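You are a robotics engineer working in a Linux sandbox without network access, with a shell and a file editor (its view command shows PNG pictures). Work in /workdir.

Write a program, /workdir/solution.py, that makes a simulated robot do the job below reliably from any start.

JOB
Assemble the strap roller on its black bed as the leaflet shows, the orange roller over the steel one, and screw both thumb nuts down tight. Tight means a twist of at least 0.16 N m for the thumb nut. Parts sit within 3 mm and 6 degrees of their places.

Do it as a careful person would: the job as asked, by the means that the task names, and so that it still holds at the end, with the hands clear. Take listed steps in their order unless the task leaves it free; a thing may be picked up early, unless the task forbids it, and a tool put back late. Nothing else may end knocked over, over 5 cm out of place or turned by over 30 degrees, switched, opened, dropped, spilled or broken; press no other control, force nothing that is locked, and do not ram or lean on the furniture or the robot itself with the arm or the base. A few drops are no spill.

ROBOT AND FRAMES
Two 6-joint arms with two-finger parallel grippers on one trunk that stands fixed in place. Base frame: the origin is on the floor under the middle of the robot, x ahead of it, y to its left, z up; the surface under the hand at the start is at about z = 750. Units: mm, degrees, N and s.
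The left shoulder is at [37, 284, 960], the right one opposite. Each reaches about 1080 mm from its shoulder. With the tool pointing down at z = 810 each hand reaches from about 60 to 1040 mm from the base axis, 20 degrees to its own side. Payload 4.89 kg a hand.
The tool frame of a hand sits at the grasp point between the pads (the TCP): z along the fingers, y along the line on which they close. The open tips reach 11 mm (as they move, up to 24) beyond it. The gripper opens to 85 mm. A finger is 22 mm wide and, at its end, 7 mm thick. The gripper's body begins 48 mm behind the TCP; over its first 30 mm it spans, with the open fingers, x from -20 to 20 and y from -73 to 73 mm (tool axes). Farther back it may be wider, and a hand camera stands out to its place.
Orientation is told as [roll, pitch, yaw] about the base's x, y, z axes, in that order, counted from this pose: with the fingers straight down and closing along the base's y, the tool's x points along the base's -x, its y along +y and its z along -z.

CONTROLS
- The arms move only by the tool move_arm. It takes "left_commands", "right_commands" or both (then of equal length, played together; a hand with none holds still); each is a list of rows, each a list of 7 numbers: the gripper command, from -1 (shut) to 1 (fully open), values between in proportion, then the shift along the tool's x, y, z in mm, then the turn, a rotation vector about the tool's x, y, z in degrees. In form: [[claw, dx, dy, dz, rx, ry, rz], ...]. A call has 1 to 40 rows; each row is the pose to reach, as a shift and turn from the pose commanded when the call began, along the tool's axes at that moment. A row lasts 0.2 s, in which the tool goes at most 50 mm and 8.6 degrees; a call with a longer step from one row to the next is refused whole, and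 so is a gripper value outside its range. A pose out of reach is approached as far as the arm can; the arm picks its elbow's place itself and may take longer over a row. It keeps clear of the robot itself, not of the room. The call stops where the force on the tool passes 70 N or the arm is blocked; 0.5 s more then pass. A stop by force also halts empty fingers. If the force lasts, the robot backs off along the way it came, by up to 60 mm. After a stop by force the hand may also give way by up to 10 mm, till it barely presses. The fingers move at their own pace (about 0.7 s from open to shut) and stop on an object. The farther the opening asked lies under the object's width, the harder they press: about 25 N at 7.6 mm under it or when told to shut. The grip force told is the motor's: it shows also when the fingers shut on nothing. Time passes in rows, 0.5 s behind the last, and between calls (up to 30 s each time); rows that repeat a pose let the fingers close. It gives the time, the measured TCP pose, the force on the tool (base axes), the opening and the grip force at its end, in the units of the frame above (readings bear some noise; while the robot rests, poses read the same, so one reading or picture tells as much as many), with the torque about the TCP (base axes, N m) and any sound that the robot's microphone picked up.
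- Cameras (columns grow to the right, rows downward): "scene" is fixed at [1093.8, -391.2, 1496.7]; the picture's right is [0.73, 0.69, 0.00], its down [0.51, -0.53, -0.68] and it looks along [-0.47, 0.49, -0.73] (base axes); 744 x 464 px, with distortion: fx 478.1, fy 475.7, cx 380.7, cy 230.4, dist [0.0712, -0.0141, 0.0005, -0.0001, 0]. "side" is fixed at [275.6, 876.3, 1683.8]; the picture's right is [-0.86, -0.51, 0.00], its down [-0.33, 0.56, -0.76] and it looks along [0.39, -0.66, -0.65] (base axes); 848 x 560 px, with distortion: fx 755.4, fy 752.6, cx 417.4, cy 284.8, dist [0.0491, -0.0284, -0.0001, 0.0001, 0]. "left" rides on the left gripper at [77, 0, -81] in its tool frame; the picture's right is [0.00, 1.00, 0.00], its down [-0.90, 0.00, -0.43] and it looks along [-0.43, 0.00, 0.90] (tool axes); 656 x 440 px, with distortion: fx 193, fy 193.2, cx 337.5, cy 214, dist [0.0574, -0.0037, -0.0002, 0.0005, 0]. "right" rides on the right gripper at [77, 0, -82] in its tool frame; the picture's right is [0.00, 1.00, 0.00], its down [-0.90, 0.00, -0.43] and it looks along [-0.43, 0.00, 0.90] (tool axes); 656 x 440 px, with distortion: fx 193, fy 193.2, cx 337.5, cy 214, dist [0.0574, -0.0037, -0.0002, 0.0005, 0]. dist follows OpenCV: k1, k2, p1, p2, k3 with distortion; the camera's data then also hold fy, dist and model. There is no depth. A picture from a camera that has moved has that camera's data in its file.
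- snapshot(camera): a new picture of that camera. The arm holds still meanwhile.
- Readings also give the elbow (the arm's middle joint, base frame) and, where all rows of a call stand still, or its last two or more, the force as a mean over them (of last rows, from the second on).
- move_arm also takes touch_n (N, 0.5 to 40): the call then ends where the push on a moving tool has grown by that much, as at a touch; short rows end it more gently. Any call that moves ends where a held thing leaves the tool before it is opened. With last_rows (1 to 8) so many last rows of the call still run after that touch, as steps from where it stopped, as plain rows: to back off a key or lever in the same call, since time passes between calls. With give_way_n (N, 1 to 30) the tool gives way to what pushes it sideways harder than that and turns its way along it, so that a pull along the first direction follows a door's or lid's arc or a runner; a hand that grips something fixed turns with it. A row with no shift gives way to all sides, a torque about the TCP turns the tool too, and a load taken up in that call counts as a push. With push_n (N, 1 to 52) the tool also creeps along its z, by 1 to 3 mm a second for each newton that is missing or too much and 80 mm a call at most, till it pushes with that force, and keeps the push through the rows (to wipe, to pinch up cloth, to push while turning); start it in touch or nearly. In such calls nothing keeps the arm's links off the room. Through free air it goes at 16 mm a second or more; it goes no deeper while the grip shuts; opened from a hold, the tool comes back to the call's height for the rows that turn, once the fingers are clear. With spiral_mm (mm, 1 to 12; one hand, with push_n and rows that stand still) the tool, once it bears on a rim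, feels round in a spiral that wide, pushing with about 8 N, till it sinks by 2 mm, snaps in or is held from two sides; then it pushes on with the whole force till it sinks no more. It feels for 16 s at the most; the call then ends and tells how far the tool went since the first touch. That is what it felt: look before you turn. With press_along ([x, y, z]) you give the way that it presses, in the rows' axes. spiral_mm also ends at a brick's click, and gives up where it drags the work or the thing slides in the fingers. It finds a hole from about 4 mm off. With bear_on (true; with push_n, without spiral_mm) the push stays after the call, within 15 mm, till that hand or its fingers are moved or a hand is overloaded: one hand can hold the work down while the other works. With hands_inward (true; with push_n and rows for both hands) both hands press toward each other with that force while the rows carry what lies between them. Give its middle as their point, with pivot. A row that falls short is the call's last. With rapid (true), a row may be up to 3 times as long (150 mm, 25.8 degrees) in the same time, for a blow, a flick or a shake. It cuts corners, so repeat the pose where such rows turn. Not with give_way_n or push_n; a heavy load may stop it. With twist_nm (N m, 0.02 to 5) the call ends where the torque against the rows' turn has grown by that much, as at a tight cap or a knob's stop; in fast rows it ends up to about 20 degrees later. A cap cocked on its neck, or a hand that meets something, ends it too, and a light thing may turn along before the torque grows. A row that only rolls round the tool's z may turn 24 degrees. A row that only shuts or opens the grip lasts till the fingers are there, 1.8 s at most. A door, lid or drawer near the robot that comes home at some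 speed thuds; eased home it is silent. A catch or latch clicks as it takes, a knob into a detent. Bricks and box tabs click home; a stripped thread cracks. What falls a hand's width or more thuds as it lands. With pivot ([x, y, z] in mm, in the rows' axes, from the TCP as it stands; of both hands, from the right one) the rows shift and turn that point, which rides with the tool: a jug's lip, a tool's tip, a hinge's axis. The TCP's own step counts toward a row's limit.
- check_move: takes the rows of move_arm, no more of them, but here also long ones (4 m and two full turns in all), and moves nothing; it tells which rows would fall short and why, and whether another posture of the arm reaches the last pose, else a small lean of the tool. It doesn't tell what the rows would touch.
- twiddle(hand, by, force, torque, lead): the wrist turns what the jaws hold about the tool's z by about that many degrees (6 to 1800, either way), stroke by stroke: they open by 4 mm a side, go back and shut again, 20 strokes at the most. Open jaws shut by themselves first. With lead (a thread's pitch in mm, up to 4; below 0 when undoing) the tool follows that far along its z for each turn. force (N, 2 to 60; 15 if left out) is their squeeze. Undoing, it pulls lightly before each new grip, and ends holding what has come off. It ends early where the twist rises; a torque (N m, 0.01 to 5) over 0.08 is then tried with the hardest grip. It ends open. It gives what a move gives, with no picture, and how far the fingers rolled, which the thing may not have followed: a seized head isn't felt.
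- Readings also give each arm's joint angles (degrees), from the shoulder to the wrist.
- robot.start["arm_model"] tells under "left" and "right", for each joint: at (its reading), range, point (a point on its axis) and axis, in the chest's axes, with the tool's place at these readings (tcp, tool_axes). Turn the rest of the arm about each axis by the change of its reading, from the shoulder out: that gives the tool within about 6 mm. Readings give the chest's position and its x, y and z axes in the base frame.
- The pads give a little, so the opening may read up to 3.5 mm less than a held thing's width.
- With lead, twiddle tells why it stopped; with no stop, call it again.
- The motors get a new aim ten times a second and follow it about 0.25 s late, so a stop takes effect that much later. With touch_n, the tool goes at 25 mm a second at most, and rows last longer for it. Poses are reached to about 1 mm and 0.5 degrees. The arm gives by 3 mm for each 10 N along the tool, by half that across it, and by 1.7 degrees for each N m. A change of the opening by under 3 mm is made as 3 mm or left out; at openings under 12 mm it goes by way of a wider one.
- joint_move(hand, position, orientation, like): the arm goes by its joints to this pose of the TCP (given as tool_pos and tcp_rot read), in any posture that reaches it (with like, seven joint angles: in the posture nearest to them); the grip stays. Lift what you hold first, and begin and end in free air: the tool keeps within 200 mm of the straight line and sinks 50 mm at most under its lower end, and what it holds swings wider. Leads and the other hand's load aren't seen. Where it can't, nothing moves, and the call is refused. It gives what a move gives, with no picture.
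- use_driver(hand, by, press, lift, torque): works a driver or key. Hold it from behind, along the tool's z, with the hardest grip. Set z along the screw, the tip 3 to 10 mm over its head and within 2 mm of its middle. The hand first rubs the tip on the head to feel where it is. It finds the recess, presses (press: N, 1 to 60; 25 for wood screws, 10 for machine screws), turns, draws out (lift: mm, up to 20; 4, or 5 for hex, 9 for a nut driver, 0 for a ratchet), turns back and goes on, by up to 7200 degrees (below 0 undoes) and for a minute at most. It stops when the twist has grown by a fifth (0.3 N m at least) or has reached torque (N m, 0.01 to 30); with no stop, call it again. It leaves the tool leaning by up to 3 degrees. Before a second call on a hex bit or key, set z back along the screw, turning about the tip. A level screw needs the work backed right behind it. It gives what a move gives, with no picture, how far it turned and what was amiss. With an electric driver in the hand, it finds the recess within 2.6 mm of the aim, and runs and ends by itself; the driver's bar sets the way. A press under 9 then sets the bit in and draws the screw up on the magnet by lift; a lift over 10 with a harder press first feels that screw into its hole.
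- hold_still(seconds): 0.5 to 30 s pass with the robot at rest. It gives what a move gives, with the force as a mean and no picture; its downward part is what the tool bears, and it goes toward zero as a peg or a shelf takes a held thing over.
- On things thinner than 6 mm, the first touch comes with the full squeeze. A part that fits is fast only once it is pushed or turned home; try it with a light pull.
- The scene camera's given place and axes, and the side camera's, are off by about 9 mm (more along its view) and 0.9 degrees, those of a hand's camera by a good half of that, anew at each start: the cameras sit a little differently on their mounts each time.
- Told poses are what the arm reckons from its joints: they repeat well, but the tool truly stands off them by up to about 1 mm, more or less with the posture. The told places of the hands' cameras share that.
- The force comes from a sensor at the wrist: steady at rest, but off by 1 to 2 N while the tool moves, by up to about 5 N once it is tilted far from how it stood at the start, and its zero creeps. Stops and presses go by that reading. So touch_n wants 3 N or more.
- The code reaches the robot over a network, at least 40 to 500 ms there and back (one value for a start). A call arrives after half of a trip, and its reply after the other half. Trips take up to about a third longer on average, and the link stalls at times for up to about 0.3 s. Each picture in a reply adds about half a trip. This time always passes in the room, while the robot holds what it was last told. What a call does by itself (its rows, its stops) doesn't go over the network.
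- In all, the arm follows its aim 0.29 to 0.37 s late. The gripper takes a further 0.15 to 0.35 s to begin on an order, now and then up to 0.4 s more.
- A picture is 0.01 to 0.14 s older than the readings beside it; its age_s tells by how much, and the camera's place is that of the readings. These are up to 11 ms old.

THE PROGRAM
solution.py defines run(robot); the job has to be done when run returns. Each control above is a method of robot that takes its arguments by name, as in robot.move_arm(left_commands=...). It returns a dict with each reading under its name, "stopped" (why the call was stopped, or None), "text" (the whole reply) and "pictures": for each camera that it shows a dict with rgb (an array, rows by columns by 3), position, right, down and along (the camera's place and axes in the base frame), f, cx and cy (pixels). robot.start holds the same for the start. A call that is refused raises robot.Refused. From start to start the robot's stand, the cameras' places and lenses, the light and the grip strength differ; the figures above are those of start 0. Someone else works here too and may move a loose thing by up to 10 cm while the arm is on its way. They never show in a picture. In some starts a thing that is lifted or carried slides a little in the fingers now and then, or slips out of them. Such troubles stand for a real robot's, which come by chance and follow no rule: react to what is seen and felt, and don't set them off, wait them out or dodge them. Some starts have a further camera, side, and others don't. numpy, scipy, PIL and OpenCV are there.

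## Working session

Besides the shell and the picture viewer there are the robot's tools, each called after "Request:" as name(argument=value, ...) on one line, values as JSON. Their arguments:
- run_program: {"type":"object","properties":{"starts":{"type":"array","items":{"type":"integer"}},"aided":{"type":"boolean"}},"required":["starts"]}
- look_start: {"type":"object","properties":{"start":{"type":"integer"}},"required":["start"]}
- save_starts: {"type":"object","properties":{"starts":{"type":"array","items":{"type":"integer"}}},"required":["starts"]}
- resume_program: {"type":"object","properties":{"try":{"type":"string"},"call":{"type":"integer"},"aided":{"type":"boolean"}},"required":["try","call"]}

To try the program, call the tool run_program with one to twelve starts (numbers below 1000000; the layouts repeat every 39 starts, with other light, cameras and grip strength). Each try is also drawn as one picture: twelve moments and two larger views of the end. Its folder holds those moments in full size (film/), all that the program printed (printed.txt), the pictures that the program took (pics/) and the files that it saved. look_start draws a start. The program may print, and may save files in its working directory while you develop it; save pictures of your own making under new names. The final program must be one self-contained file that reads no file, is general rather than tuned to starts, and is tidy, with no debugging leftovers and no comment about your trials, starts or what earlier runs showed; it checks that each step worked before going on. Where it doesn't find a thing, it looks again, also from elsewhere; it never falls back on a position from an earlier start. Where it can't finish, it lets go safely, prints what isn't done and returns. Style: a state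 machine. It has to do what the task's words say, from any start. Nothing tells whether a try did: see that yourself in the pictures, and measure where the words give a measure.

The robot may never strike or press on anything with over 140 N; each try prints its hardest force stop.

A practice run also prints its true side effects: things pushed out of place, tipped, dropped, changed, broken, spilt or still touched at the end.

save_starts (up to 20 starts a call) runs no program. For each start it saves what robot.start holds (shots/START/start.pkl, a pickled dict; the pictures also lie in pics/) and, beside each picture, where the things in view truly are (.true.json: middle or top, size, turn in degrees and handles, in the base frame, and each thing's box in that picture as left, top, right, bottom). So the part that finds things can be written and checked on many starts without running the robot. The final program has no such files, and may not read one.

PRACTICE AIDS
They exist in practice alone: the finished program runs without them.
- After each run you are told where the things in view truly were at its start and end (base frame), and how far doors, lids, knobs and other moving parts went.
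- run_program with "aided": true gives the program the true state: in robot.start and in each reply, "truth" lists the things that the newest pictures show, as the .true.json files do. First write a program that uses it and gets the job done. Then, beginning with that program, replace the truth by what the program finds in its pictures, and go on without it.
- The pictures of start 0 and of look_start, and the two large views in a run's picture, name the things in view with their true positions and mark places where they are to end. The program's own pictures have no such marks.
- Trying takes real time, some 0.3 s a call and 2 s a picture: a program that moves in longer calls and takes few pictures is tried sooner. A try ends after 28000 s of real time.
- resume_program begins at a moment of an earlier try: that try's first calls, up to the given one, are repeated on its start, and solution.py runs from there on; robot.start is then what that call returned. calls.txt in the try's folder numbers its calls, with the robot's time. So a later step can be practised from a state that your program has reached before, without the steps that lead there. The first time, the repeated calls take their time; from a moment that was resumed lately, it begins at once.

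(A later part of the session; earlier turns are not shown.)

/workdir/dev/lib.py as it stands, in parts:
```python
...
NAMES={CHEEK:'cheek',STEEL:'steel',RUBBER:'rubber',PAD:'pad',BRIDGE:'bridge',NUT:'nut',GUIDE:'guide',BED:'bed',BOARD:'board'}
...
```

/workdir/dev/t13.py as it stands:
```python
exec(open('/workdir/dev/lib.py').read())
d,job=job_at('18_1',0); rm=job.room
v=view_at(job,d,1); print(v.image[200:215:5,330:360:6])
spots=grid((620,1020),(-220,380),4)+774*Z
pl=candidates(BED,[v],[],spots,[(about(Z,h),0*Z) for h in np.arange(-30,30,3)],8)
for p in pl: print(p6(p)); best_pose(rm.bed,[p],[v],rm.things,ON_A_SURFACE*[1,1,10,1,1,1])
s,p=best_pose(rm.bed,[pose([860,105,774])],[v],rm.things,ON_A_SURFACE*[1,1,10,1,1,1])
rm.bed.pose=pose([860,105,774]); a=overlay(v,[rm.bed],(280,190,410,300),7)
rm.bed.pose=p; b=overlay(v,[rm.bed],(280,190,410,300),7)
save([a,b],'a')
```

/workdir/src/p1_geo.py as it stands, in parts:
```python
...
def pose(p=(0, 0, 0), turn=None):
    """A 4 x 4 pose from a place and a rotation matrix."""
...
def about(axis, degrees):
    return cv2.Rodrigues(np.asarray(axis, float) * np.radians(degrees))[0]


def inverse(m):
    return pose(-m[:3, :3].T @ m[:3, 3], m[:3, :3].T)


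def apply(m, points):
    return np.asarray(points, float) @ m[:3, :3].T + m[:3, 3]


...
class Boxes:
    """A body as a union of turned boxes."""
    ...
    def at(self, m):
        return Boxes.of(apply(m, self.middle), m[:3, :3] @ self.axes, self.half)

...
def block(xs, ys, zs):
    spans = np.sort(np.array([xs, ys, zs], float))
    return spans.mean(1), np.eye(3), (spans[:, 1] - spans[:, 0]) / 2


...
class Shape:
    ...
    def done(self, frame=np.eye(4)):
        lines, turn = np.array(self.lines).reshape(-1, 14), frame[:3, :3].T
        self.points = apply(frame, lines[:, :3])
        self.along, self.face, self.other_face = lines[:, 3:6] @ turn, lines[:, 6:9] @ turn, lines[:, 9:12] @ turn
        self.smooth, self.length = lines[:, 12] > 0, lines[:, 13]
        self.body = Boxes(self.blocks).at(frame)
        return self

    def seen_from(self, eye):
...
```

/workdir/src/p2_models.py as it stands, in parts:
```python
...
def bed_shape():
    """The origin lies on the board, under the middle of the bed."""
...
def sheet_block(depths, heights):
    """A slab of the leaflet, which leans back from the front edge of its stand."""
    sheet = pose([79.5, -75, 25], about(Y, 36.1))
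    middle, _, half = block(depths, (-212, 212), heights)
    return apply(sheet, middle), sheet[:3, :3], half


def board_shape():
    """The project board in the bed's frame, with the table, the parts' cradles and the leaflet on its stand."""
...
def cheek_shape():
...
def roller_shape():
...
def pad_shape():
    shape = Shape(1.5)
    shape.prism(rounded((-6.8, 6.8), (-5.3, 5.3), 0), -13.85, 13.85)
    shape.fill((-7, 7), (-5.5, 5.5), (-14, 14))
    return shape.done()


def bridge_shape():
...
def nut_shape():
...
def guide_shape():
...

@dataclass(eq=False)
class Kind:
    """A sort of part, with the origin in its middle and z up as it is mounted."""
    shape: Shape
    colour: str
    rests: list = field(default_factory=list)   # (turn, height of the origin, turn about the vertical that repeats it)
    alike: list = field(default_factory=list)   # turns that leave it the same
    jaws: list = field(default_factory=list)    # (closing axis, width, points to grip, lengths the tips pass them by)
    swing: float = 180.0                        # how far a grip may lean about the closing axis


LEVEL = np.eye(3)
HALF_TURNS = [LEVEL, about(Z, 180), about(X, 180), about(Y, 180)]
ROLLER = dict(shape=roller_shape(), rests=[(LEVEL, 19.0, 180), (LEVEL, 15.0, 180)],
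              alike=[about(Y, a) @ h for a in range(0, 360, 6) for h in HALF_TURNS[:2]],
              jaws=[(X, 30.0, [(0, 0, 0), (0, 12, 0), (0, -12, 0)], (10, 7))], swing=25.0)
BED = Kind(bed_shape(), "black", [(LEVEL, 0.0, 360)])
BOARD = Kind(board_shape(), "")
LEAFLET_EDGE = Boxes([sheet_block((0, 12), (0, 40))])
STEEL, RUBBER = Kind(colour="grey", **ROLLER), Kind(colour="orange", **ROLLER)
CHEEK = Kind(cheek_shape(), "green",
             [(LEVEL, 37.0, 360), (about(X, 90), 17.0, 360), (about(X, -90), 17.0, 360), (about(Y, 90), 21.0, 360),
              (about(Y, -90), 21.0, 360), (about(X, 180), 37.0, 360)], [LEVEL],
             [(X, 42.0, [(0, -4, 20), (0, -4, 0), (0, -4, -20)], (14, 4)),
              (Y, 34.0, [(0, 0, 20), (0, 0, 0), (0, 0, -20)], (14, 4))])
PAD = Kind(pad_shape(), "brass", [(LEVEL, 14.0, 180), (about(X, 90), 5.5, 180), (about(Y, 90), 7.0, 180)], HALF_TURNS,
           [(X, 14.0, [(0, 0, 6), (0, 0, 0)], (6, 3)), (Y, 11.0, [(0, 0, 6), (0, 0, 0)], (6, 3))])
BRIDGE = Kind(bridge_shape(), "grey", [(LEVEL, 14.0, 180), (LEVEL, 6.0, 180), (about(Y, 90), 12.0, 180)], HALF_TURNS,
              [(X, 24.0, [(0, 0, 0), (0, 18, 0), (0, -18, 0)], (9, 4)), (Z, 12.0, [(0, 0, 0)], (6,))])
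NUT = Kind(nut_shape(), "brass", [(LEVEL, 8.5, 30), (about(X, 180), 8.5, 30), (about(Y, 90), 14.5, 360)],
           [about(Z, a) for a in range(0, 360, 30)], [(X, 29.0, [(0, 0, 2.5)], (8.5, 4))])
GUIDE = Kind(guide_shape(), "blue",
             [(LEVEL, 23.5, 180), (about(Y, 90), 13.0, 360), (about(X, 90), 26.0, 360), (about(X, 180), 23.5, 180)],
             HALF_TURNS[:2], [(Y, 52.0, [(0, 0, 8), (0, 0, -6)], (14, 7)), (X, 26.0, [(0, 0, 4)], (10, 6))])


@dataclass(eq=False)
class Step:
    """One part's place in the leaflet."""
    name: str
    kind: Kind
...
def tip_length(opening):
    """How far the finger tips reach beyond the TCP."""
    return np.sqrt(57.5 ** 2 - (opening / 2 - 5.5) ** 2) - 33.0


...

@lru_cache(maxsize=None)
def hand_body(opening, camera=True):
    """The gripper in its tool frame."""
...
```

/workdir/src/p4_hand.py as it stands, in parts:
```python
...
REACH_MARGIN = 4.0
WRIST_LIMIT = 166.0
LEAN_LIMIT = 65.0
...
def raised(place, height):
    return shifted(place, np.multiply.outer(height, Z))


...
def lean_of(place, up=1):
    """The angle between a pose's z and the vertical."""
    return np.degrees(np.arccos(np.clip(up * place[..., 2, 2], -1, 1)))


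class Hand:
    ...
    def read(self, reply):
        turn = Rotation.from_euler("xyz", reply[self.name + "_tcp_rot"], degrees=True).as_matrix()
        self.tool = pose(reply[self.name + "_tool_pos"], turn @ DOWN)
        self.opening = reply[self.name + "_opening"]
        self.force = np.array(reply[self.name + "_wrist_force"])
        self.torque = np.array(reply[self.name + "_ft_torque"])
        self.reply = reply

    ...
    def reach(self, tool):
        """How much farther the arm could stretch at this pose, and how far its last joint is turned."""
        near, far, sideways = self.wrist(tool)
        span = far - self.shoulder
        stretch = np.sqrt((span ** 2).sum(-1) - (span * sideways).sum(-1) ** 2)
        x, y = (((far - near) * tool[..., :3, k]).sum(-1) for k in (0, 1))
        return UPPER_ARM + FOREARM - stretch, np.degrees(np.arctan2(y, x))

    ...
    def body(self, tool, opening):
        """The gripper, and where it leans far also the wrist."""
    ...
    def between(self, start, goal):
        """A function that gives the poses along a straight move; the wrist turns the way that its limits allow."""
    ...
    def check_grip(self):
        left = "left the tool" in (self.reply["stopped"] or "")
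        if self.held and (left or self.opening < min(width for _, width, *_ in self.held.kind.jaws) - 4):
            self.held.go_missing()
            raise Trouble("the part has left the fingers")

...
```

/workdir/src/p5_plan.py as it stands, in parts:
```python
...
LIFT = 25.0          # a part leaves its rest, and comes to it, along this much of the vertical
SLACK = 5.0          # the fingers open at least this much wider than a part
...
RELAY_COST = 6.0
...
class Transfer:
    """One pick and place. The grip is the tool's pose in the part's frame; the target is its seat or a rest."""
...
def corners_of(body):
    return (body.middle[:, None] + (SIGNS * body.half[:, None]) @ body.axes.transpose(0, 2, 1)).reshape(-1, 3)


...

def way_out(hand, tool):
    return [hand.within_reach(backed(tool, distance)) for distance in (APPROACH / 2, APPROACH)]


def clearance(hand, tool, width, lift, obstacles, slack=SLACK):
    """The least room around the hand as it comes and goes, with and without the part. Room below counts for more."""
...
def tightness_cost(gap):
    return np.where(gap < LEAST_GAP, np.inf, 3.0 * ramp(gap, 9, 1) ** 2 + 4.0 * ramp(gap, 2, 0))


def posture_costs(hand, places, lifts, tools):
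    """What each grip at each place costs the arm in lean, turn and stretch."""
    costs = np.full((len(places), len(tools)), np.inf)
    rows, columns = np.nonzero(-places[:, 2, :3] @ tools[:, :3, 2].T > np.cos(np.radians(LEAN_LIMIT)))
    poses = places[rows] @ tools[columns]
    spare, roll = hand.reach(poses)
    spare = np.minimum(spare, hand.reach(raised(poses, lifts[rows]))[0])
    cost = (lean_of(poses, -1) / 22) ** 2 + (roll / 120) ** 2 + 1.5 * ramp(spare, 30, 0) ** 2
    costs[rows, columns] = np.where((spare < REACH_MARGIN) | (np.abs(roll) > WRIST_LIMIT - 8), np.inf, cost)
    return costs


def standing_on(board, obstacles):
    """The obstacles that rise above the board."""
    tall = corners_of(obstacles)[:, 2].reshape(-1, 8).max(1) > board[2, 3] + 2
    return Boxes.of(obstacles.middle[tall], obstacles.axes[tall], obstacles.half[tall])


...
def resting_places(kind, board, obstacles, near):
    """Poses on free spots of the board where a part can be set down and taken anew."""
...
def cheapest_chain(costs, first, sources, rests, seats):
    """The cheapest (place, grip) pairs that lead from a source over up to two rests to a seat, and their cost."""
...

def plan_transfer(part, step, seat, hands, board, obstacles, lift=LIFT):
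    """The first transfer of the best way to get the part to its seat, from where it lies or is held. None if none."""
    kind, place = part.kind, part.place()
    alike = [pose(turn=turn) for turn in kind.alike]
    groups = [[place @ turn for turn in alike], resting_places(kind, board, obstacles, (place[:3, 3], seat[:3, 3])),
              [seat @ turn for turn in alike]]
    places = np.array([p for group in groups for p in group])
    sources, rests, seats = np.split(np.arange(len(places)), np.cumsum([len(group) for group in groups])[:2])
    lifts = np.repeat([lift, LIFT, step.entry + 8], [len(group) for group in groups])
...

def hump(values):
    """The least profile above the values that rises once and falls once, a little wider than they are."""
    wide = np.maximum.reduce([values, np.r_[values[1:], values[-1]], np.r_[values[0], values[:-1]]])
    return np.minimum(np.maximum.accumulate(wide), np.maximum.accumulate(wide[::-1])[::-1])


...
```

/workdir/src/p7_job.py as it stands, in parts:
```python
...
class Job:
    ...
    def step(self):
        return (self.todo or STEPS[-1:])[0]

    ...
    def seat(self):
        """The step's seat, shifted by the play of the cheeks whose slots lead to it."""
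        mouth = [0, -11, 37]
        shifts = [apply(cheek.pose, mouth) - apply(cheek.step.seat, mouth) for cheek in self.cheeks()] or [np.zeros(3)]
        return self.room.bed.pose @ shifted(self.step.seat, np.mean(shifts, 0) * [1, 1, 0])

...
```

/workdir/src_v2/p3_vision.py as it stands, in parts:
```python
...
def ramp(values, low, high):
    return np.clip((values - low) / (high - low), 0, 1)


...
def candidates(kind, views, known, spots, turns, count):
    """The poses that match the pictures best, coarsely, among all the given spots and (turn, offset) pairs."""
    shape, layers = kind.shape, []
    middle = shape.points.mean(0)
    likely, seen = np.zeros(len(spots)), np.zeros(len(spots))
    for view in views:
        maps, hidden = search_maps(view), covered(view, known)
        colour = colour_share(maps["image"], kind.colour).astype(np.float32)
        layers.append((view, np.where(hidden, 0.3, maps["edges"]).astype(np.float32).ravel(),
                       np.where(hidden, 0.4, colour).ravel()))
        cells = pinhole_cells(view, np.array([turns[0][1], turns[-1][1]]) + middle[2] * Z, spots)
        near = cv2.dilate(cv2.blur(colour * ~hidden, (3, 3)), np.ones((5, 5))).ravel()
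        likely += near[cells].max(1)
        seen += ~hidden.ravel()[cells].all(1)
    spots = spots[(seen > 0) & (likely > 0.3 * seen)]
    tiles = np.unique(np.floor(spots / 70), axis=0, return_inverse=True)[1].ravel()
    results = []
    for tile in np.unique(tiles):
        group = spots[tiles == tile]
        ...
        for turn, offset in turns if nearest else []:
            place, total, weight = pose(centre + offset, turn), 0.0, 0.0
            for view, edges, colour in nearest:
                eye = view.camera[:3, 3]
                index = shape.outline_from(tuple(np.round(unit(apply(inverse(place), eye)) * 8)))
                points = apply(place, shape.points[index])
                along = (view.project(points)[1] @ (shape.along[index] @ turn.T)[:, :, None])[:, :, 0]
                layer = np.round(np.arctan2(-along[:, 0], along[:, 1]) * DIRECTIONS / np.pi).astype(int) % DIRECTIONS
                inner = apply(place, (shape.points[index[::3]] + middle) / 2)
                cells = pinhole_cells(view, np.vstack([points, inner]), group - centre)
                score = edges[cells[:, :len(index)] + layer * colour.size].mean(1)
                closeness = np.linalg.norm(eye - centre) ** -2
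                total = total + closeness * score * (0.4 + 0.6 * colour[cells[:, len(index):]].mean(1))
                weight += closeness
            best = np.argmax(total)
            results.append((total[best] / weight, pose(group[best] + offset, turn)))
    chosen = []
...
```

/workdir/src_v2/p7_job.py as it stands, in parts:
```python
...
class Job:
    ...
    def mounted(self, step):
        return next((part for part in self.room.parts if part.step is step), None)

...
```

View /workdir/v/a.png

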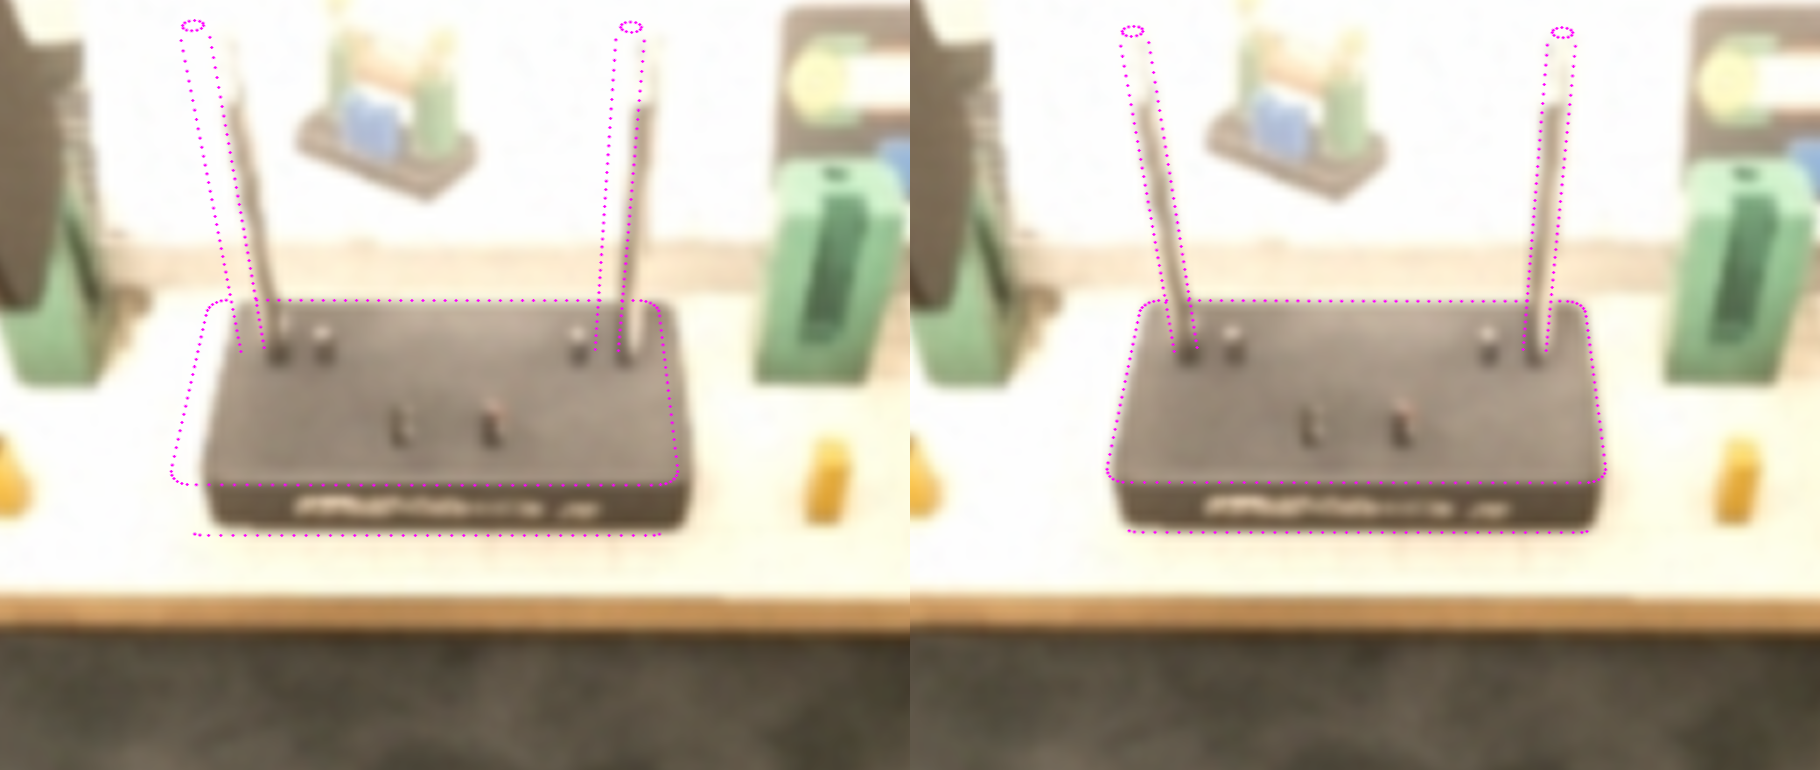

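```bash
cd /workdir && python3 - <<'E'
def sub(f,a,b):
    s=open(f).read(); assert s.count(a)==1,(f,a,s.count(a)); open(f,'w').write(s.replace(a,b))
sub('src/p1_geo.py','''        self.body = Boxes(self.blocks).at(frame)
''','''        self.body = Boxes(self.blocks).at(frame)
        self.core = np.average(self.body.middle, 0, self.body.half.prod(1))
''')
f='src/p3_vision.py'
sub(f,"    middle = shape.points.mean(0)\n","")
sub(f,"np.array([turns[0][1], turns[-1][1]]) + middle[2] * Z, spots)","np.array([turn @ shape.core + offset for turn, offset in (turns[0], turns[-1])]), spots)")
sub(f,"(shape.points[index[::3]] + middle) / 2","(shape.points[index[::3]] + shape.core) / 2")
E
python3 dev/t13.py | tail -19; python3 -c "
import importlib
for m in ('mujoco','pybullet','numba','torch','trimesh'):
    print(m, importlib.util.find_spec(m) is not None)" 2>&1 | tail -5; cat dev/t2.py
```

```text
  [141.26 107.47  69.73]
  [137.81 104.86  66.79]]]
[864. 100. 774.   0.   0.   0.]
      best bed of 1 ev=0.67 [865.64  98.23 769.51  -0.02   0.    -0.06] 
[860. 100. 774.   0.   0.  -3.]
      best bed of 1 ev=0.66 [865.46  98.22 769.66  -0.02   0.    -0.08] 
[860. 100. 774.   0.   0.   3.]
      best bed of 1 ev=0.66 [865.46  98.22 769.65  -0.02   0.    -0.05] 
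[860.  96. 774.   0.   0.   6.]
      best bed of 1 ev=0.66 [865.44  98.19 769.68  -0.02   0.01  -0.03] 
[856.  96. 774.   0.   0.   9.]
      best bed of 1 ev=0.66 [865.22  98.2  769.85  -0.02   0.01  -0.04] 
[836. 100. 774.   0.   0.   3.]
      best bed of 1 ev=0.38 [840.31  99.45 770.96  -0.05   0.02   0.72] 
[852.  96. 774.   0.   0.  12.]
      best bed of 1 ev=0.43 [858.1   95.26 769.96   0.01  -0.     8.79] 
[856. 100. 774.   0.   0.  -9.]
      best bed of 1 ev=0.66 [865.26  98.2  769.82  -0.02   0.    -0.12] 
      best bed of 1 ev=0.66 [865.44  98.23 769.67  -0.02   0.    -0.08] 
Traceback (most recent call last):
  File "<string>", line 4, in <module>
    print(m, importlib.util.find_spec(m) is not None)
             ^^^^^^^^^^^^^^
AttributeError: module 'importlib' has no attribute 'util'
exec(open('/workdir/dev/lib.py').read())
R=FakeRobot(pickle.load(open('/workdir/shots/18/start.pkl','rb'))); H=[Hand(R,n) for n in('left','right')]
for b in (BEDS if len(sys.argv)<2 else [BEDS[int(a)] for a in sys.argv[1:]]):
    S=true_scene(b); B=S[0].pose; print('==',b)
    for step,part in zip(list(dict.fromkeys(STEPS)),S[2:]):
        seat=B@step.seat
        for n in range(4):
            t0=time.time(); obs=bodies([t for t in S if t is not part])
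            tr=plan_transfer(part,step,seat,H,B,obs)
            if tr is None: print(step.name,'NONE'); part.pose=seat; break
            h=tr.hand; a,c=tr.source@tr.grip,tr.target@tr.grip; ent=step.entry+8 if tr.to_seat else LIFT
            t1=time.time()
            h.aim=raised(a,LIFT); part.holder=h; h.held=part; part.pose=inverse(tr.grip)
            way=plan_route(h,h.within_reach(raised(c,ent+12)),tr.width,obs)
            part.holder=h.held=None; part.pose=tr.target
            print(f"{step.name:19s}{h.name:6s}w{tr.width:.0f} cost {tr.cost:4.1f} lean {lean_of(a,-1):3.0f} {lean_of(c,-1):3.0f} roll {h.reach(a)[1]:4.0f} {h.reach(c)[1]:4.0f} spare {h.reach(raised(a,LIFT))[0]:3.0f} {h.reach(raised(c,ent))[0]:3.0f} gap {clearance(h,a,tr.width,LIFT,obs):4.1f} {clearance(h,c,tr.width,ent,obs):4.1f} tip",np.round(apply(tr.grip,Z*tip_length(tr.width))),'' if tr.to_seat else np.round(tr.target[:3,3]-B[:3,3]),f"top {max(w[2,3] for w in way)-way[-1][2,3]:.0f} t {t1-t0:.1f} {time.time()-t1:.1f}")
            if tr.to_seat: break
```

```bash
cd /workdir && python3 - <<'E'
def sub(f,a,b):
    s=open(f).read(); assert s.count(a)==1,(f,a,s.count(a)); open(f,'w').write(s.replace(a,b))
f='src/p2_models.py'
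s=open(f).read()
a=s.index('@dataclass(eq=False)\nclass Kind'); b=s.index('@dataclass(eq=False)\nclass Step')
s=s[:a]+'''@dataclass(eq=False)
class Jaw:
    """Two opposite faces of a part that the fingers can close on."""
    axis: np.ndarray
    between: tuple         # the block whose sides they are
    points: tuple = ()     # the preferred points to grip
    passes: tuple = ()     # and the lengths by which the tips pass them

    @property
    def width(self):
        return 2 * self.between[2] @ self.axis


@dataclass(eq=False)
class Kind:
    """A sort of part, with the origin in its middle and z up as it is mounted."""
    shape: Shape
    colour: str
    rests: list = field(default_factory=list)   # (turn, height of the origin, turn about the vertical that repeats it)
    alike: list = field(default_factory=list)   # turns that leave it the same
    jaws: list = field(default_factory=list)
    swing: float = 180.0                        # how far a grip may lean about the closing axis


def centred(*half):
    return block(*((-h, h) for h in half))


LEVEL = np.eye(3)
HALF_TURNS = [LEVEL, about(Z, 180), about(X, 180), about(Y, 180)]
ROLLER = dict(shape=roller_shape(), rests=[(LEVEL, 19.0, 180), (LEVEL, 15.0, 180)], swing=30.0,
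              alike=[about(Y, a) @ h for a in range(0, 360, 6) for h in HALF_TURNS[:2]],
              jaws=[Jaw(X, centred(15, 35, 2), [(0, 0, 0), (0, 12, 0), (0, -12, 0), (0, 24, 0), (0, -24, 0)], (10, 7))])
BED = Kind(bed_shape(), "black", [(LEVEL, 0.0, 360)])
BOARD = Kind(board_shape(), "")
LEAFLET_EDGE = Boxes([sheet_block((0, 12), (0, 40))])
STEEL, RUBBER = Kind(colour="grey", **ROLLER), Kind(colour="orange", **ROLLER)
CHEEK = Kind(cheek_shape(), "green",
             [(LEVEL, 37.0, 360), (about(X, 90), 17.0, 360), (about(X, -90), 17.0, 360), (about(Y, 90), 21.0, 360),
              (about(Y, -90), 21.0, 360), (about(X, 180), 37.0, 360)], [LEVEL],
             [Jaw(X, block((-21, 21), (-17, 5), (-37, 37)), [(0, -4, 20), (0, -4, 0), (0, -4, -20)], (14, 4)),
              Jaw(Y, centred(10, 17, 37), [(0, 0, 20), (0, 0, 0), (0, 0, -20)], (14, 4)), Jaw(Z, centred(19, 15, 37))])
PAD = Kind(pad_shape(), "brass", [(LEVEL, 14.0, 180), (about(X, 90), 5.5, 180), (about(Y, 90), 7.0, 180)], HALF_TURNS,
           [Jaw(X, centred(7, 5.5, 14), [(0, 0, 6), (0, 0, 0)], (6, 3)), Jaw(Y, centred(7, 5.5, 14)), Jaw(Z, centred(7, 5.5, 14))])
BRIDGE = Kind(bridge_shape(), "grey", [(LEVEL, 14.0, 180), (LEVEL, 6.0, 180), (about(Y, 90), 12.0, 180)], HALF_TURNS,
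              [Jaw(X, centred(12, 56, 6), [(0, 0, 0), (0, 18, 0), (0, -18, 0)], (9, 4)), Jaw(Z, centred(12, 56, 6))])
NUT = Kind(nut_shape(), "brass", [(LEVEL, 8.5, 30), (about(X, 180), 8.5, 30), (about(X, 90), 14.5, 360)],
           [about(Z, a) for a in range(0, 360, 30)],
           [Jaw(X, block((-14.5, 14.5), (-4, 4), (-3, 8.5)), [(0, 0, 2.5)], (8.5, 4)), Jaw(Z, centred(7, 7, 8.5))])
GUIDE = Kind(guide_shape(), "blue",
             [(LEVEL, 23.5, 180), (about(Y, 90), 13.0, 360), (about(X, 90), 26.0, 360), (about(X, 180), 23.5, 180)],
             HALF_TURNS[:2], [Jaw(Y, centred(11, 26, 23.5), [(0, 0, 8), (0, 0, -6)], (14, 7)),
                              Jaw(X, block((-13, 13), (-24, 24), (-23.5, 16)), [(0, 0, 4)], (10, 6))])


'''+s[b:]
open(f,'w').write(s)
sub('src/p4_hand.py','''self.opening < min(width for _, width, *_ in self.held.kind.jaws) - 4''','''self.opening < min(jaw.width for jaw in self.held.kind.jaws) - 4''')
f='src/p5_plan.py'
s=open(f).read()
a=s.index('@lru_cache(maxsize=None)\ndef grips_for'); b=s.index('def way_out')
s=s[:a]+'''def grip_at(jaw, angle, sign, tip):
    """The tool's pose in the part's frame, leaning about the closing axis, with the middle of the tips at a point."""
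    z = about(jaw.axis, angle) @ (X if jaw.axis[2] else -Z)
    return pose(tip - z * tip_length(jaw.width), np.column_stack([np.cross(sign * jaw.axis, z), sign * jaw.axis, z]))


def preferred_tips(kind, jaw):
    """(lean, point of the tips, cost) of the grips that serve to mount a part."""
    for angle, (i, point), (j, past) in product((*np.arange(-180, 180, 7.5), -3, 3), enumerate(jaw.points), enumerate(jaw.passes)):
        if abs(angle) <= kind.swing:
            yield angle, point + past * grip_at(jaw, angle, 1, 0)[:3, 2], 1.2 * kind.jaws.index(jaw) + 0.8 * ((i + 1) // 2 + j)


def makeshift_tips(kind, jaw):
    """The same of all further grips that get enough of the faces between the pads to move a part that lies badly."""
    middle, _, half = jaw.between
    half = half * (1 - jaw.axis)
    face = middle + half * np.array(list(product(np.linspace(-0.9, 0.9, 10), repeat=3)))
    area, stride = 4 * half[half > 0].prod(), max(4.5, half.max() / 3.5)
    for angle in range(-180, 180, 15) if kind.swing == 180 else ():
        x, _, z = grip_at(jaw, angle, 1, 0)[:3, :3].T
        for aside, depth in product(np.arange(-3, 4) * stride, (5, 9, 14, 22)):
            under = np.abs(face @ x - middle @ x - aside) < 11
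            tip = (face[under] @ z).min(initial=99) + depth
            held = face[under & (face @ z < tip)]
            if area * len(held) / len(face) > min(110, 0.45 * area):
                lever = np.linalg.norm((held.mean(0) - kind.shape.core) * (1 - jaw.axis))
                yield angle, x * (middle @ x + aside) + z * tip, 3 + (lever / 15) ** 2 + 150 * len(face) / area / len(held)


@lru_cache(maxsize=None)
def grips_for(kind, tips):
    """Ways to hold a part: (tool's pose in the part's frame, width, cost)."""
    grips = []
    for jaw in kind.jaws:
        for angle, tip, cost in tips(kind, jaw):
            tools = [grip_at(jaw, angle, sign, tip) for sign in (1, -1)]
            grips += [(tool, jaw.width, cost) for tool in tools if hand_body(jaw.width + 4).at(tool).gap(kind.shape.body, 2.0) > 1]
    return grips


'''+s[b:]
a=s.index('def plan_transfer'); b=s.index('def hump')
s=s[:a]+'''def floor_costs(kind, places, grips):
    """What it costs the hand to keep off the surface on which the part rests, at each place with each grip."""
    outlines = np.array([apply(tool, corners_of(hand_body(width + SLACK))) for _, tool, width, _ in grips], np.float32)
    ups, which = np.unique(places[:, 2, :3].round(2), axis=0, return_inverse=True)
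    gaps = [(outlines @ up.astype(np.float32)).min(1) - (kind.shape.points @ up).min() + 1.5 for up in ups]
    return tightness_cost(np.reshape(gaps, (len(ups), len(grips))))[which.ravel()]


def best_transfer(part, step, seat, hands, obstacles, lift, stops):
    """The first transfer of the best way to get the part to its seat, by way of the given rests if need be."""
    kind, place = part.kind, part.place()
    alike = [pose(turn=turn) for turn in kind.alike]
    groups = [[place @ turn for turn in alike], stops, [seat @ turn for turn in alike]]
    places = np.array([p for group in groups for p in group])
    sources, rests, seats = np.split(np.arange(len(places)), np.cumsum([len(group) for group in groups])[:2])
    lifts = np.repeat([lift, LIFT, step.entry + 8], [len(group) for group in groups])
    grips = [(hand, *grip) for hand in hands for grip in grips_for(kind, preferred_tips)]
    if part.holder:
        grips.insert(0, (part.holder, inverse(part.pose), round(part.holder.opening), 0.0))
    mounting = len(grips)
    grips += [(hand, *grip) for hand in hands if stops for grip in grips_for(kind, makeshift_tips)]
    tools = np.array([tool for _, tool, _, _ in grips])
    floor = np.zeros((len(places), len(grips)), np.float32)
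    floor[rests], floor[seats, mounting:] = floor_costs(kind, places[rests], grips), np.inf
    costs = np.zeros_like(floor) + np.float32([cost / 2 for *_, cost in grips])
    for hand in hands:
        wanted = np.isfinite(floor) & np.array([grip[0] is hand for grip in grips])
        costs[wanted] += posture_costs(hand, places, lifts, tools, *np.nonzero(wanted))
    if kind is NUT:
        leans = lean_of(seat @ tools, -1)
        costs[seats] += np.where(leans < 5, leans, np.inf)
    first = np.r_[0.0, np.full(len(grips) - 1, np.inf)] if part.holder else None
    total, checked = costs + floor, np.zeros(costs.shape, bool)
    for batch in range(400):
        cost, chain = cheapest_chain(total, first, sources, rests, seats)
        if cost == np.inf:
            break
        if all(checked[link] for link in chain):
            hand, tool, width, _ = grips[chain[0][1]]
            source, target = (place, chain[0][0]) if part.holder else (places[chain[0][0]], chain[1][0])
            return Transfer(hand, tool, width, source, places[target], target in seats, cost)
        for link in [link for link in chain if not checked[link]]:
            rows = next((group for group in (sources, seats) if link[0] in group), np.array(link[:1]))
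            waiting = np.where(checked[rows], np.inf, total[rows])
            cheapest = np.unravel_index(np.argsort(waiting, None)[:min(batch, np.isfinite(waiting).sum())], waiting.shape)
            for row, column in {link, *zip(rows[cheapest[0]], cheapest[1])}:
                hand, tool, width, _ = grips[column]
                gap = clearance(hand, places[row] @ tool, width, lifts[row], obstacles)
                total[row, column], checked[row, column] = costs[row, column] + tightness_cost(gap), True
    return None


def plan_transfer(part, step, seat, hands, board, obstacles, lift=LIFT):
    """How to move a part next, from where it lies or is held: to its seat, or to a rest for a new grip. None if no way."""
    direct = best_transfer(part, step, seat, hands, obstacles, lift, [])
    if direct and direct.cost < RELAY_COST + 2:
        return direct
    stops = resting_places(part.kind, board, obstacles, (part.place()[:3, 3], seat[:3, 3]))
    return best_transfer(part, step, seat, hands, obstacles, lift, stops) or direct


'''+s[b:]
a=s.index('def posture_costs'); b=s.index('def standing_on')
s=s[:a]+'''def posture_costs(hand, places, lifts, tools, rows, columns):
    """What grips at places, both given by their numbers, cost the arm in lean, turn and stretch."""
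    costs = np.full(len(rows), np.inf)
    upright = -(places[rows, 2, :3] * tools[columns, :3, 2]).sum(1) > np.cos(np.radians(LEAN_LIMIT))
    poses = places[rows[upright]] @ tools[columns[upright]]
    spare, roll = hand.reach(poses)
    spare = np.minimum(spare, hand.reach(raised(poses, lifts[rows[upright]]))[0])
    cost = (lean_of(poses, -1) / 22) ** 2 + (roll / 120) ** 2 + 1.5 * ramp(spare, 30, 0) ** 2
    costs[upright] = np.where((spare < REACH_MARGIN) | (np.abs(roll) > WRIST_LIMIT - 8), np.inf, cost)
    return costs


'''+s[b:]
open(f,'w').write(s)
E
cat > dev/t14.py <<'E'
exec(open('/workdir/dev/lib.py').read())
for k in (CHEEK,STEEL,PAD,BRIDGE,NUT,GUIDE):
    t=time.time(); print(NAMES[k],len(grips_for(k,preferred_tips)),len(grips_for(k,makeshift_tips)),round(time.time()-t,1))
E
python3 dev/t14.py; python3 dev/t2.py 2 1 | grep -v PLAN | cut -c1-150
```

```text
cheek 840 2440 0.4
steel 220 0 0.0
pad 400 2052 0.2
bridge 432 1400 0.2
nut 200 1400 0.2
guide 566 1872 0.3
== (760, 55)
left cheek         left  w42 cost  2.0 lean   8   8 roll  -81  -73 spare 124  78 gap  9.1  7.3 tip [ 0. -3. 16.]  top 0 t 0.2 0.0
right cheek        left  w42 cost  1.8 lean   0   0 roll   25  -69 spare  19  50 gap 10.0  5.9 tip [ 0. -4. 16.]  top 0 t 0.1 0.0
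steel roller       left  w30 cost  4.8 lean  18   3 roll  -59  -73 spare  23 108 gap  2.0  6.3 tip [ 0. -0. -7.]  top 45 t 2.7 0.1
orange roller      right w30 cost  0.8 lean   0   0 roll   81   65 spare 182  47 gap 10.0 10.0 tip [  0.   0. -10.]  top 38 t 0.1 0.1
left pressure pad  right w14 cost  1.9 lean   3   3 roll   56   63 spare  17  29 gap 10.0  4.2 tip [ 0. -0.  0.]  top 42 t 0.2 0.0
right pressure pad left  w14 cost  1.8 lean   3   3 roll  -64  -70 spare 101  86 gap 10.0  4.2 tip [ 0. -0.  0.]  top 42 t 0.2 0.0
bridge bar         left  w24 cost  0.9 lean   0   0 roll  -55  -72 spare  32  91 gap  6.5 10.0 tip [ 0. -0.  9.]  top 0 t 0.1 0.1
left thumb nut     right w29 cost  4.3 lean   3   3 roll   14    2 spare 163  15 gap  7.9  7.9 tip [ 0. -0. -1.]  top 0 t 0.2 0.1
right thumb nut    right w29 cost  0.8 lean   0   0 roll  -11    9 spare 158  65 gap  8.5  8.5 tip [ 0.  0. -2.]  top 0 t 0.1 0.1
strap guide        right w52 cost  1.5 lean   8   8 roll  -89  -27 spare 236 121 gap 10.0  5.2 tip [ 2.  0. -6.]  top 104 t 0.2 0.1
== (860, 105)
left cheek         left  w42 cost  2.4 lean   0   0 roll  -88  -81 spare  50  21 gap 10.0  5.9 tip [ 0. -4. 16.]  top 0 t 0.1 0.0
right cheek        right w34 cost  6.0 lean  23  23 roll   79  -23 spare  22  33 gap 10.0  3.6 tip [-2.  0. 16.]  top 0 t 0.1 0.1
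steel roller       right w30 cost  5.6 lean  18  24 roll   79   64 spare  90  28 gap  2.2 10.0 tip [ 0.  0. -7.]  top 39 t 1.9 0.1
orange roller      left  w30 cost  2.6 lean  14   8 roll  -64  -80 spare  14  45 gap  4.7  9.0 tip [  0.  -1. -10.]  top 38 t 2.9 0.1
left pressure pad  left  w14 cost  2.1 lean   3   3 roll  -87  -80 spare 134  40 gap 10.0  4.2 tip [ 0. -0.  0.]  top 42 t 0.2 0.0
right pressure pad left  w14 cost  2.0 lean   3   3 roll  -69  -76 spare  43  20 gap 10.0  4.2 tip [ 0. -0.  0.]  top 42 t 0.1 0.0
bridge bar         left  w24 cost  2.5 lean   8   8 roll  -63  -80 spare   8  35 gap  5.1 10.0 tip [ 0. -1.  9.]  top 0 t 0.2 0.1
left thumb nut     right w29 cost  7.7 lean   0   0 roll   11  -18 spare  40  74 gap  8.5  8.5 tip [ 0.  0. -2.] [ -50. -136.    8.] top 4 t 0.3 0.0
left thumb nut     left  w29 cost  0.8 lean   0   0 roll   -8    8 spare  44  39 gap  8.5  8.5 tip [ 0.  0. -2.]  top 0 t 0.1 0.1
right thumb nut    right w29 cost 11.4 lean   0   0 roll   15  -18 spare  52  74 gap  8.5  8.5 tip [ 0.  0. -2.] [ -50. -136.    8.] top 4 t 0.2 0.0
right thumb nut    left  w29 cost  4.5 lean   3   3 roll   -8  -14 spare  58  11 gap  7.9  7.9 tip [ 0. -0. -1.]  top 0 t 0.1 0.1
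strap guide        right w52 cost  1.8 lean  15  15 roll   94  -27 spare 145  38 gap 10.0  6.8 tip [ 4.  0. -6.]  top 104 t 0.0 0.0
```

```bash
cd /workdir && ls && wc -l src/* && cat build.sh && cat dev/trace.py
```

```text
build.sh
dev
pics
runs
shots
solution.py
src
src_v1
src_v2
start0
v
  197 src/p1_geo.py
  283 src/p2_models.py
  315 src/p3_vision.py
  194 src/p4_hand.py
  257 src/p5_plan.py
  195 src/p6_room.py
  335 src/p7_job.py
 1776 total
#!/bin/bash
# build.sh [dev [extra.py]]
cd /workdir; cat src/p[0-9]*.py > solution.py
if [ "$1" = dev ]; then cat dev/trace.py >> solution.py; [ -n "$2" ] && cat "$2" >> solution.py; fi
python3 -c "exec(open('solution.py').read())" && wc -l solution.py


# ---- development tracing
import pickle, time, traceback
np.set_printoptions(precision=2, suppress=True, linewidth=200)
NAMES={CHEEK:'cheek',STEEL:'steel',RUBBER:'rubber',PAD:'pad',BRIDGE:'bridge',NUT:'nut',GUIDE:'guide',BED:'bed',BOARD:'board'}
def p6(m): return np.r_[m[:3,3],np.degrees(rotvec(m[:3,:3]))]
def t6(t): return np.r_[t[:3],np.degrees(t[3:])]
class Spy:
    def __init__(s,robot): s.r=robot; s.start=robot.start; s.Refused=robot.Refused; s.n=0; s.pics=0; s.clock=0; s.seen=set(); s.shots=[]
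    def __getattr__(s,name):
        f=getattr(s.r,name)
        def g(**kw):
            s.n+=1; r=f(**kw); s.clock=r.get('clock',s.clock)
            if name=='snapshot':
                s.pics+=1; h=kw['camera']; print(f"    #{s.n} pic {s.pics} {h}",s.last[h+'_tool_pos'],s.last[h+'_wrist_force'])
                s.shots.append({k:v for k,v in s.last.items() if k not in('pictures','text')}); pickle.dump(s.shots,open('shots.pkl','wb'))
                for t in r.get('truth') or []:
                    c=tuple(t['centre'])
                    if c not in s.seen and s.pics>15 and 'yaw' in t: print('      TRUTH',t['name'],c,t.get('yaw'),t.get('tilt'))
                    s.seen.add(c)
                return r
            s.last=r
            if name=='hold_still': return r
            h=kw.get('hand') or ('left' if 'left_commands' in kw else 'right')
            o={k:(np.round(v,2).tolist() if not isinstance(v,(str,bool)) else v) for k,v in kw.items() if not k.endswith('commands') and k!='hand'}
            print(f"    #{s.n} t={r['clock']} {name[:4]} {h[0]} n={len(kw.get(h+'_commands',[]))} {o or ''} p={r[h+'_tool_pos']} r={r[h+'_tcp_rot']} F={r[h+'_wrist_force']} T={r[h+'_ft_torque']} o={r[h+'_opening']}", (r['stopped'] or '').split('; the commanded')[0].replace('the force on the tool changed by as much as was asked','TOUCH'))
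            extra=[l for l in r['text'].split('\n') if not l.startswith(('left_','right_','clock','chest'))]
            if name!='move_arm' or 'spiral_mm' in kw or 'sound' in r['text'] or 'heard' in r['text']: print('      TEXT',' | '.join(extra)[:700])
            return r
        return g
def wrap(cls,name,after):
    f=getattr(cls,name)
    def g(self,*a,**k):
        t=time.process_time(); r=f(self,*a,**k); after(self,a,r,time.process_time()-t); return r
    g.__name__=name; setattr(cls,name,g)
_best=best_pose
def best_pose(thing,places,views,scene,spread):
    r=_best(thing,places,views,scene,spread)
    if r[1] is not None: print(f"      best {NAMES[thing.kind]} of {len(places)} ev={r[0]:.2f}",p6(r[1]),'' if thing.pose is None else f"d={t6(difference(r[1],thing.pose))}")
    else: print(f"      best {NAMES[thing.kind]} of {len(places)} none")
    return r
_plan=plan_transfer
def plan_transfer(part,step,*a,**k):
    t=time.process_time(); r=_plan(part,step,*a,**k)
    if r: print(f"  PLAN {step.name} {r.hand.name} w{r.width} cost {r.cost:.1f} lean {lean_of(r.source@r.grip,-1):.0f} {lean_of(r.target@r.grip,-1):.0f} seat={r.to_seat} target",p6(r.target),f"{time.process_time()-t:.1f}s")
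    else: print('  PLAN none',step.name)
    return r
def _cal(s,a,r,t):
    print(f'  CAL {t:.1f}s bed',p6(s.bed.pose),'board',p6(s.board.pose),[t6(h.mount_error) for h in s.hands])
    for p in s.parts:
        if p.pose is not None: print('     ',NAMES[p.kind],p6(p.pose))
wrap(Room,'calibrate',_cal); wrap(Room,'find_parts',_cal)
wrap(Hand,'settle',lambda s,a,r,t:print('      settled err',t6(difference(s.tool,a[0]))))
STATES=[n for n in 'survey choose search approach make_room grasp carry align lower feel screw release check finish tighten recover set_down run_down inspect replan'.split() if hasattr(Job,n)]
def freeze(job):
    rm=job.room; ix=lambda l,x: None if x is None else l.index(x); tr=job.transfer
    return dict(n=job.robot.n,hands=[{k:v for k,v in vars(h).items() if k not in('robot','held','reply')} for h in rm.hands],
        things=[dict(vars(t),kind=None,holder=ix(rm.hands,t.holder),base=ix(rm.things,t.base),step=ix(STEPS,t.step)) for t in rm.things],todo=len(job.todo),part=ix(rm.things,job.part),
        level=rm.level,extra={k:v for k,v in vars(job).items() if isinstance(v,(bool,int,float,str))},transfer=tr and dict(vars(tr),hand=ix(rm.hands,tr.hand)))
import copy
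FROZEN=[]
def state(name):
    f=getattr(Job,name)
    def g(self,*a):
        print(f"== {name} [{self.step.name if self.step else ''}] #{self.robot.n} t={self.robot.clock}")
        FROZEN.append((name,copy.deepcopy(freeze(self)))); pickle.dump(FROZEN,open('states.pkl','wb'))
        seat=self.seat if self.surveyed else None; stp=self.step
        try: r=f(self,*a)
        except Trouble as e: print('  TROUBLE',repr(e)); raise
        if name in('lower','feel','run_down','tighten'): print('      height',round(self.height,2),'off',t6(difference(self.part.place(),self.transfer.target)))
        if name=='check' and self.part.pose is not None and self.transfer.to_seat: print('      CHECK',stp.name,'off',t6(difference(nearest_alike(self.part.kind,self.part.place(),seat[:3,:3]),seat)),'seated',self.part.step is not None)
        return r
    g.__name__=name; setattr(Job,name,g)
for _n in STATES: state(_n)
def thaw(robot,fz):
    job=Job.__new__(Job); real=robot.start
    robot.start=pickle.load(open('/workdir/shots/0/start.pkl','rb')); Job.__init__(job,robot); robot.start=real; rm=job.room; robot.n=fz['n']
    for h,d in zip(rm.hands,fz['hands']): vars(h).update(d)
    for t,d in zip(rm.things,fz['things']):
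        vars(t).update(d,kind=t.kind,holder=None if d['holder'] is None else rm.hands[d['holder']],base=None if d['base'] is None else rm.bed,step=None if d['step'] is None else STEPS[d['step']])
        if t.holder: t.holder.held=t
    job.todo=STEPS[len(STEPS)-fz['todo']:] if 'todo' in fz else STEPS[fz['step'] or 0:]; job.part=None if fz['part'] is None else rm.things[fz['part']]
    rm.level=fz['level']; vars(job).update(fz['extra'])
    if fz['transfer']: job.transfer=Transfer(**dict(fz['transfer'],hand=rm.hands[fz['transfer']['hand']]))
    return job
def run(robot):
    import sys; sys.stdout=open('log.txt','w',buffering=1)
    try: Job(Spy(robot)).run()
    except Exception: print(traceback.format_exc()[-1500:])
def rundir(run):
    import glob; r,_,s=str(run).partition('_'); return glob.glob(f'/workdir/runs/{int(r):03d}_start{s or "*"}')[0]
def resumed(robot,run_no,n,name=None):
    import glob,sys; sys.stdout=open('log.txt','w',buffering=1)
    F=pickle.load(open(rundir(run_no)+'/states.pkl','rb'))
    nm,fz=[(nm,z) for nm,z in F if z['n']==n and name in(None,nm)][-1]
    spy=Spy(robot); spy.pics=16; job=thaw(spy,fz); spy.pics=16
    for h in job.room.hands: h.read(robot.start)
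    return job,nm
def go_on(job,nm):
    job.survey=lambda: getattr(job,nm)
    try: job.run()
    except Exception: print(traceback.format_exc()[-1500:])
```

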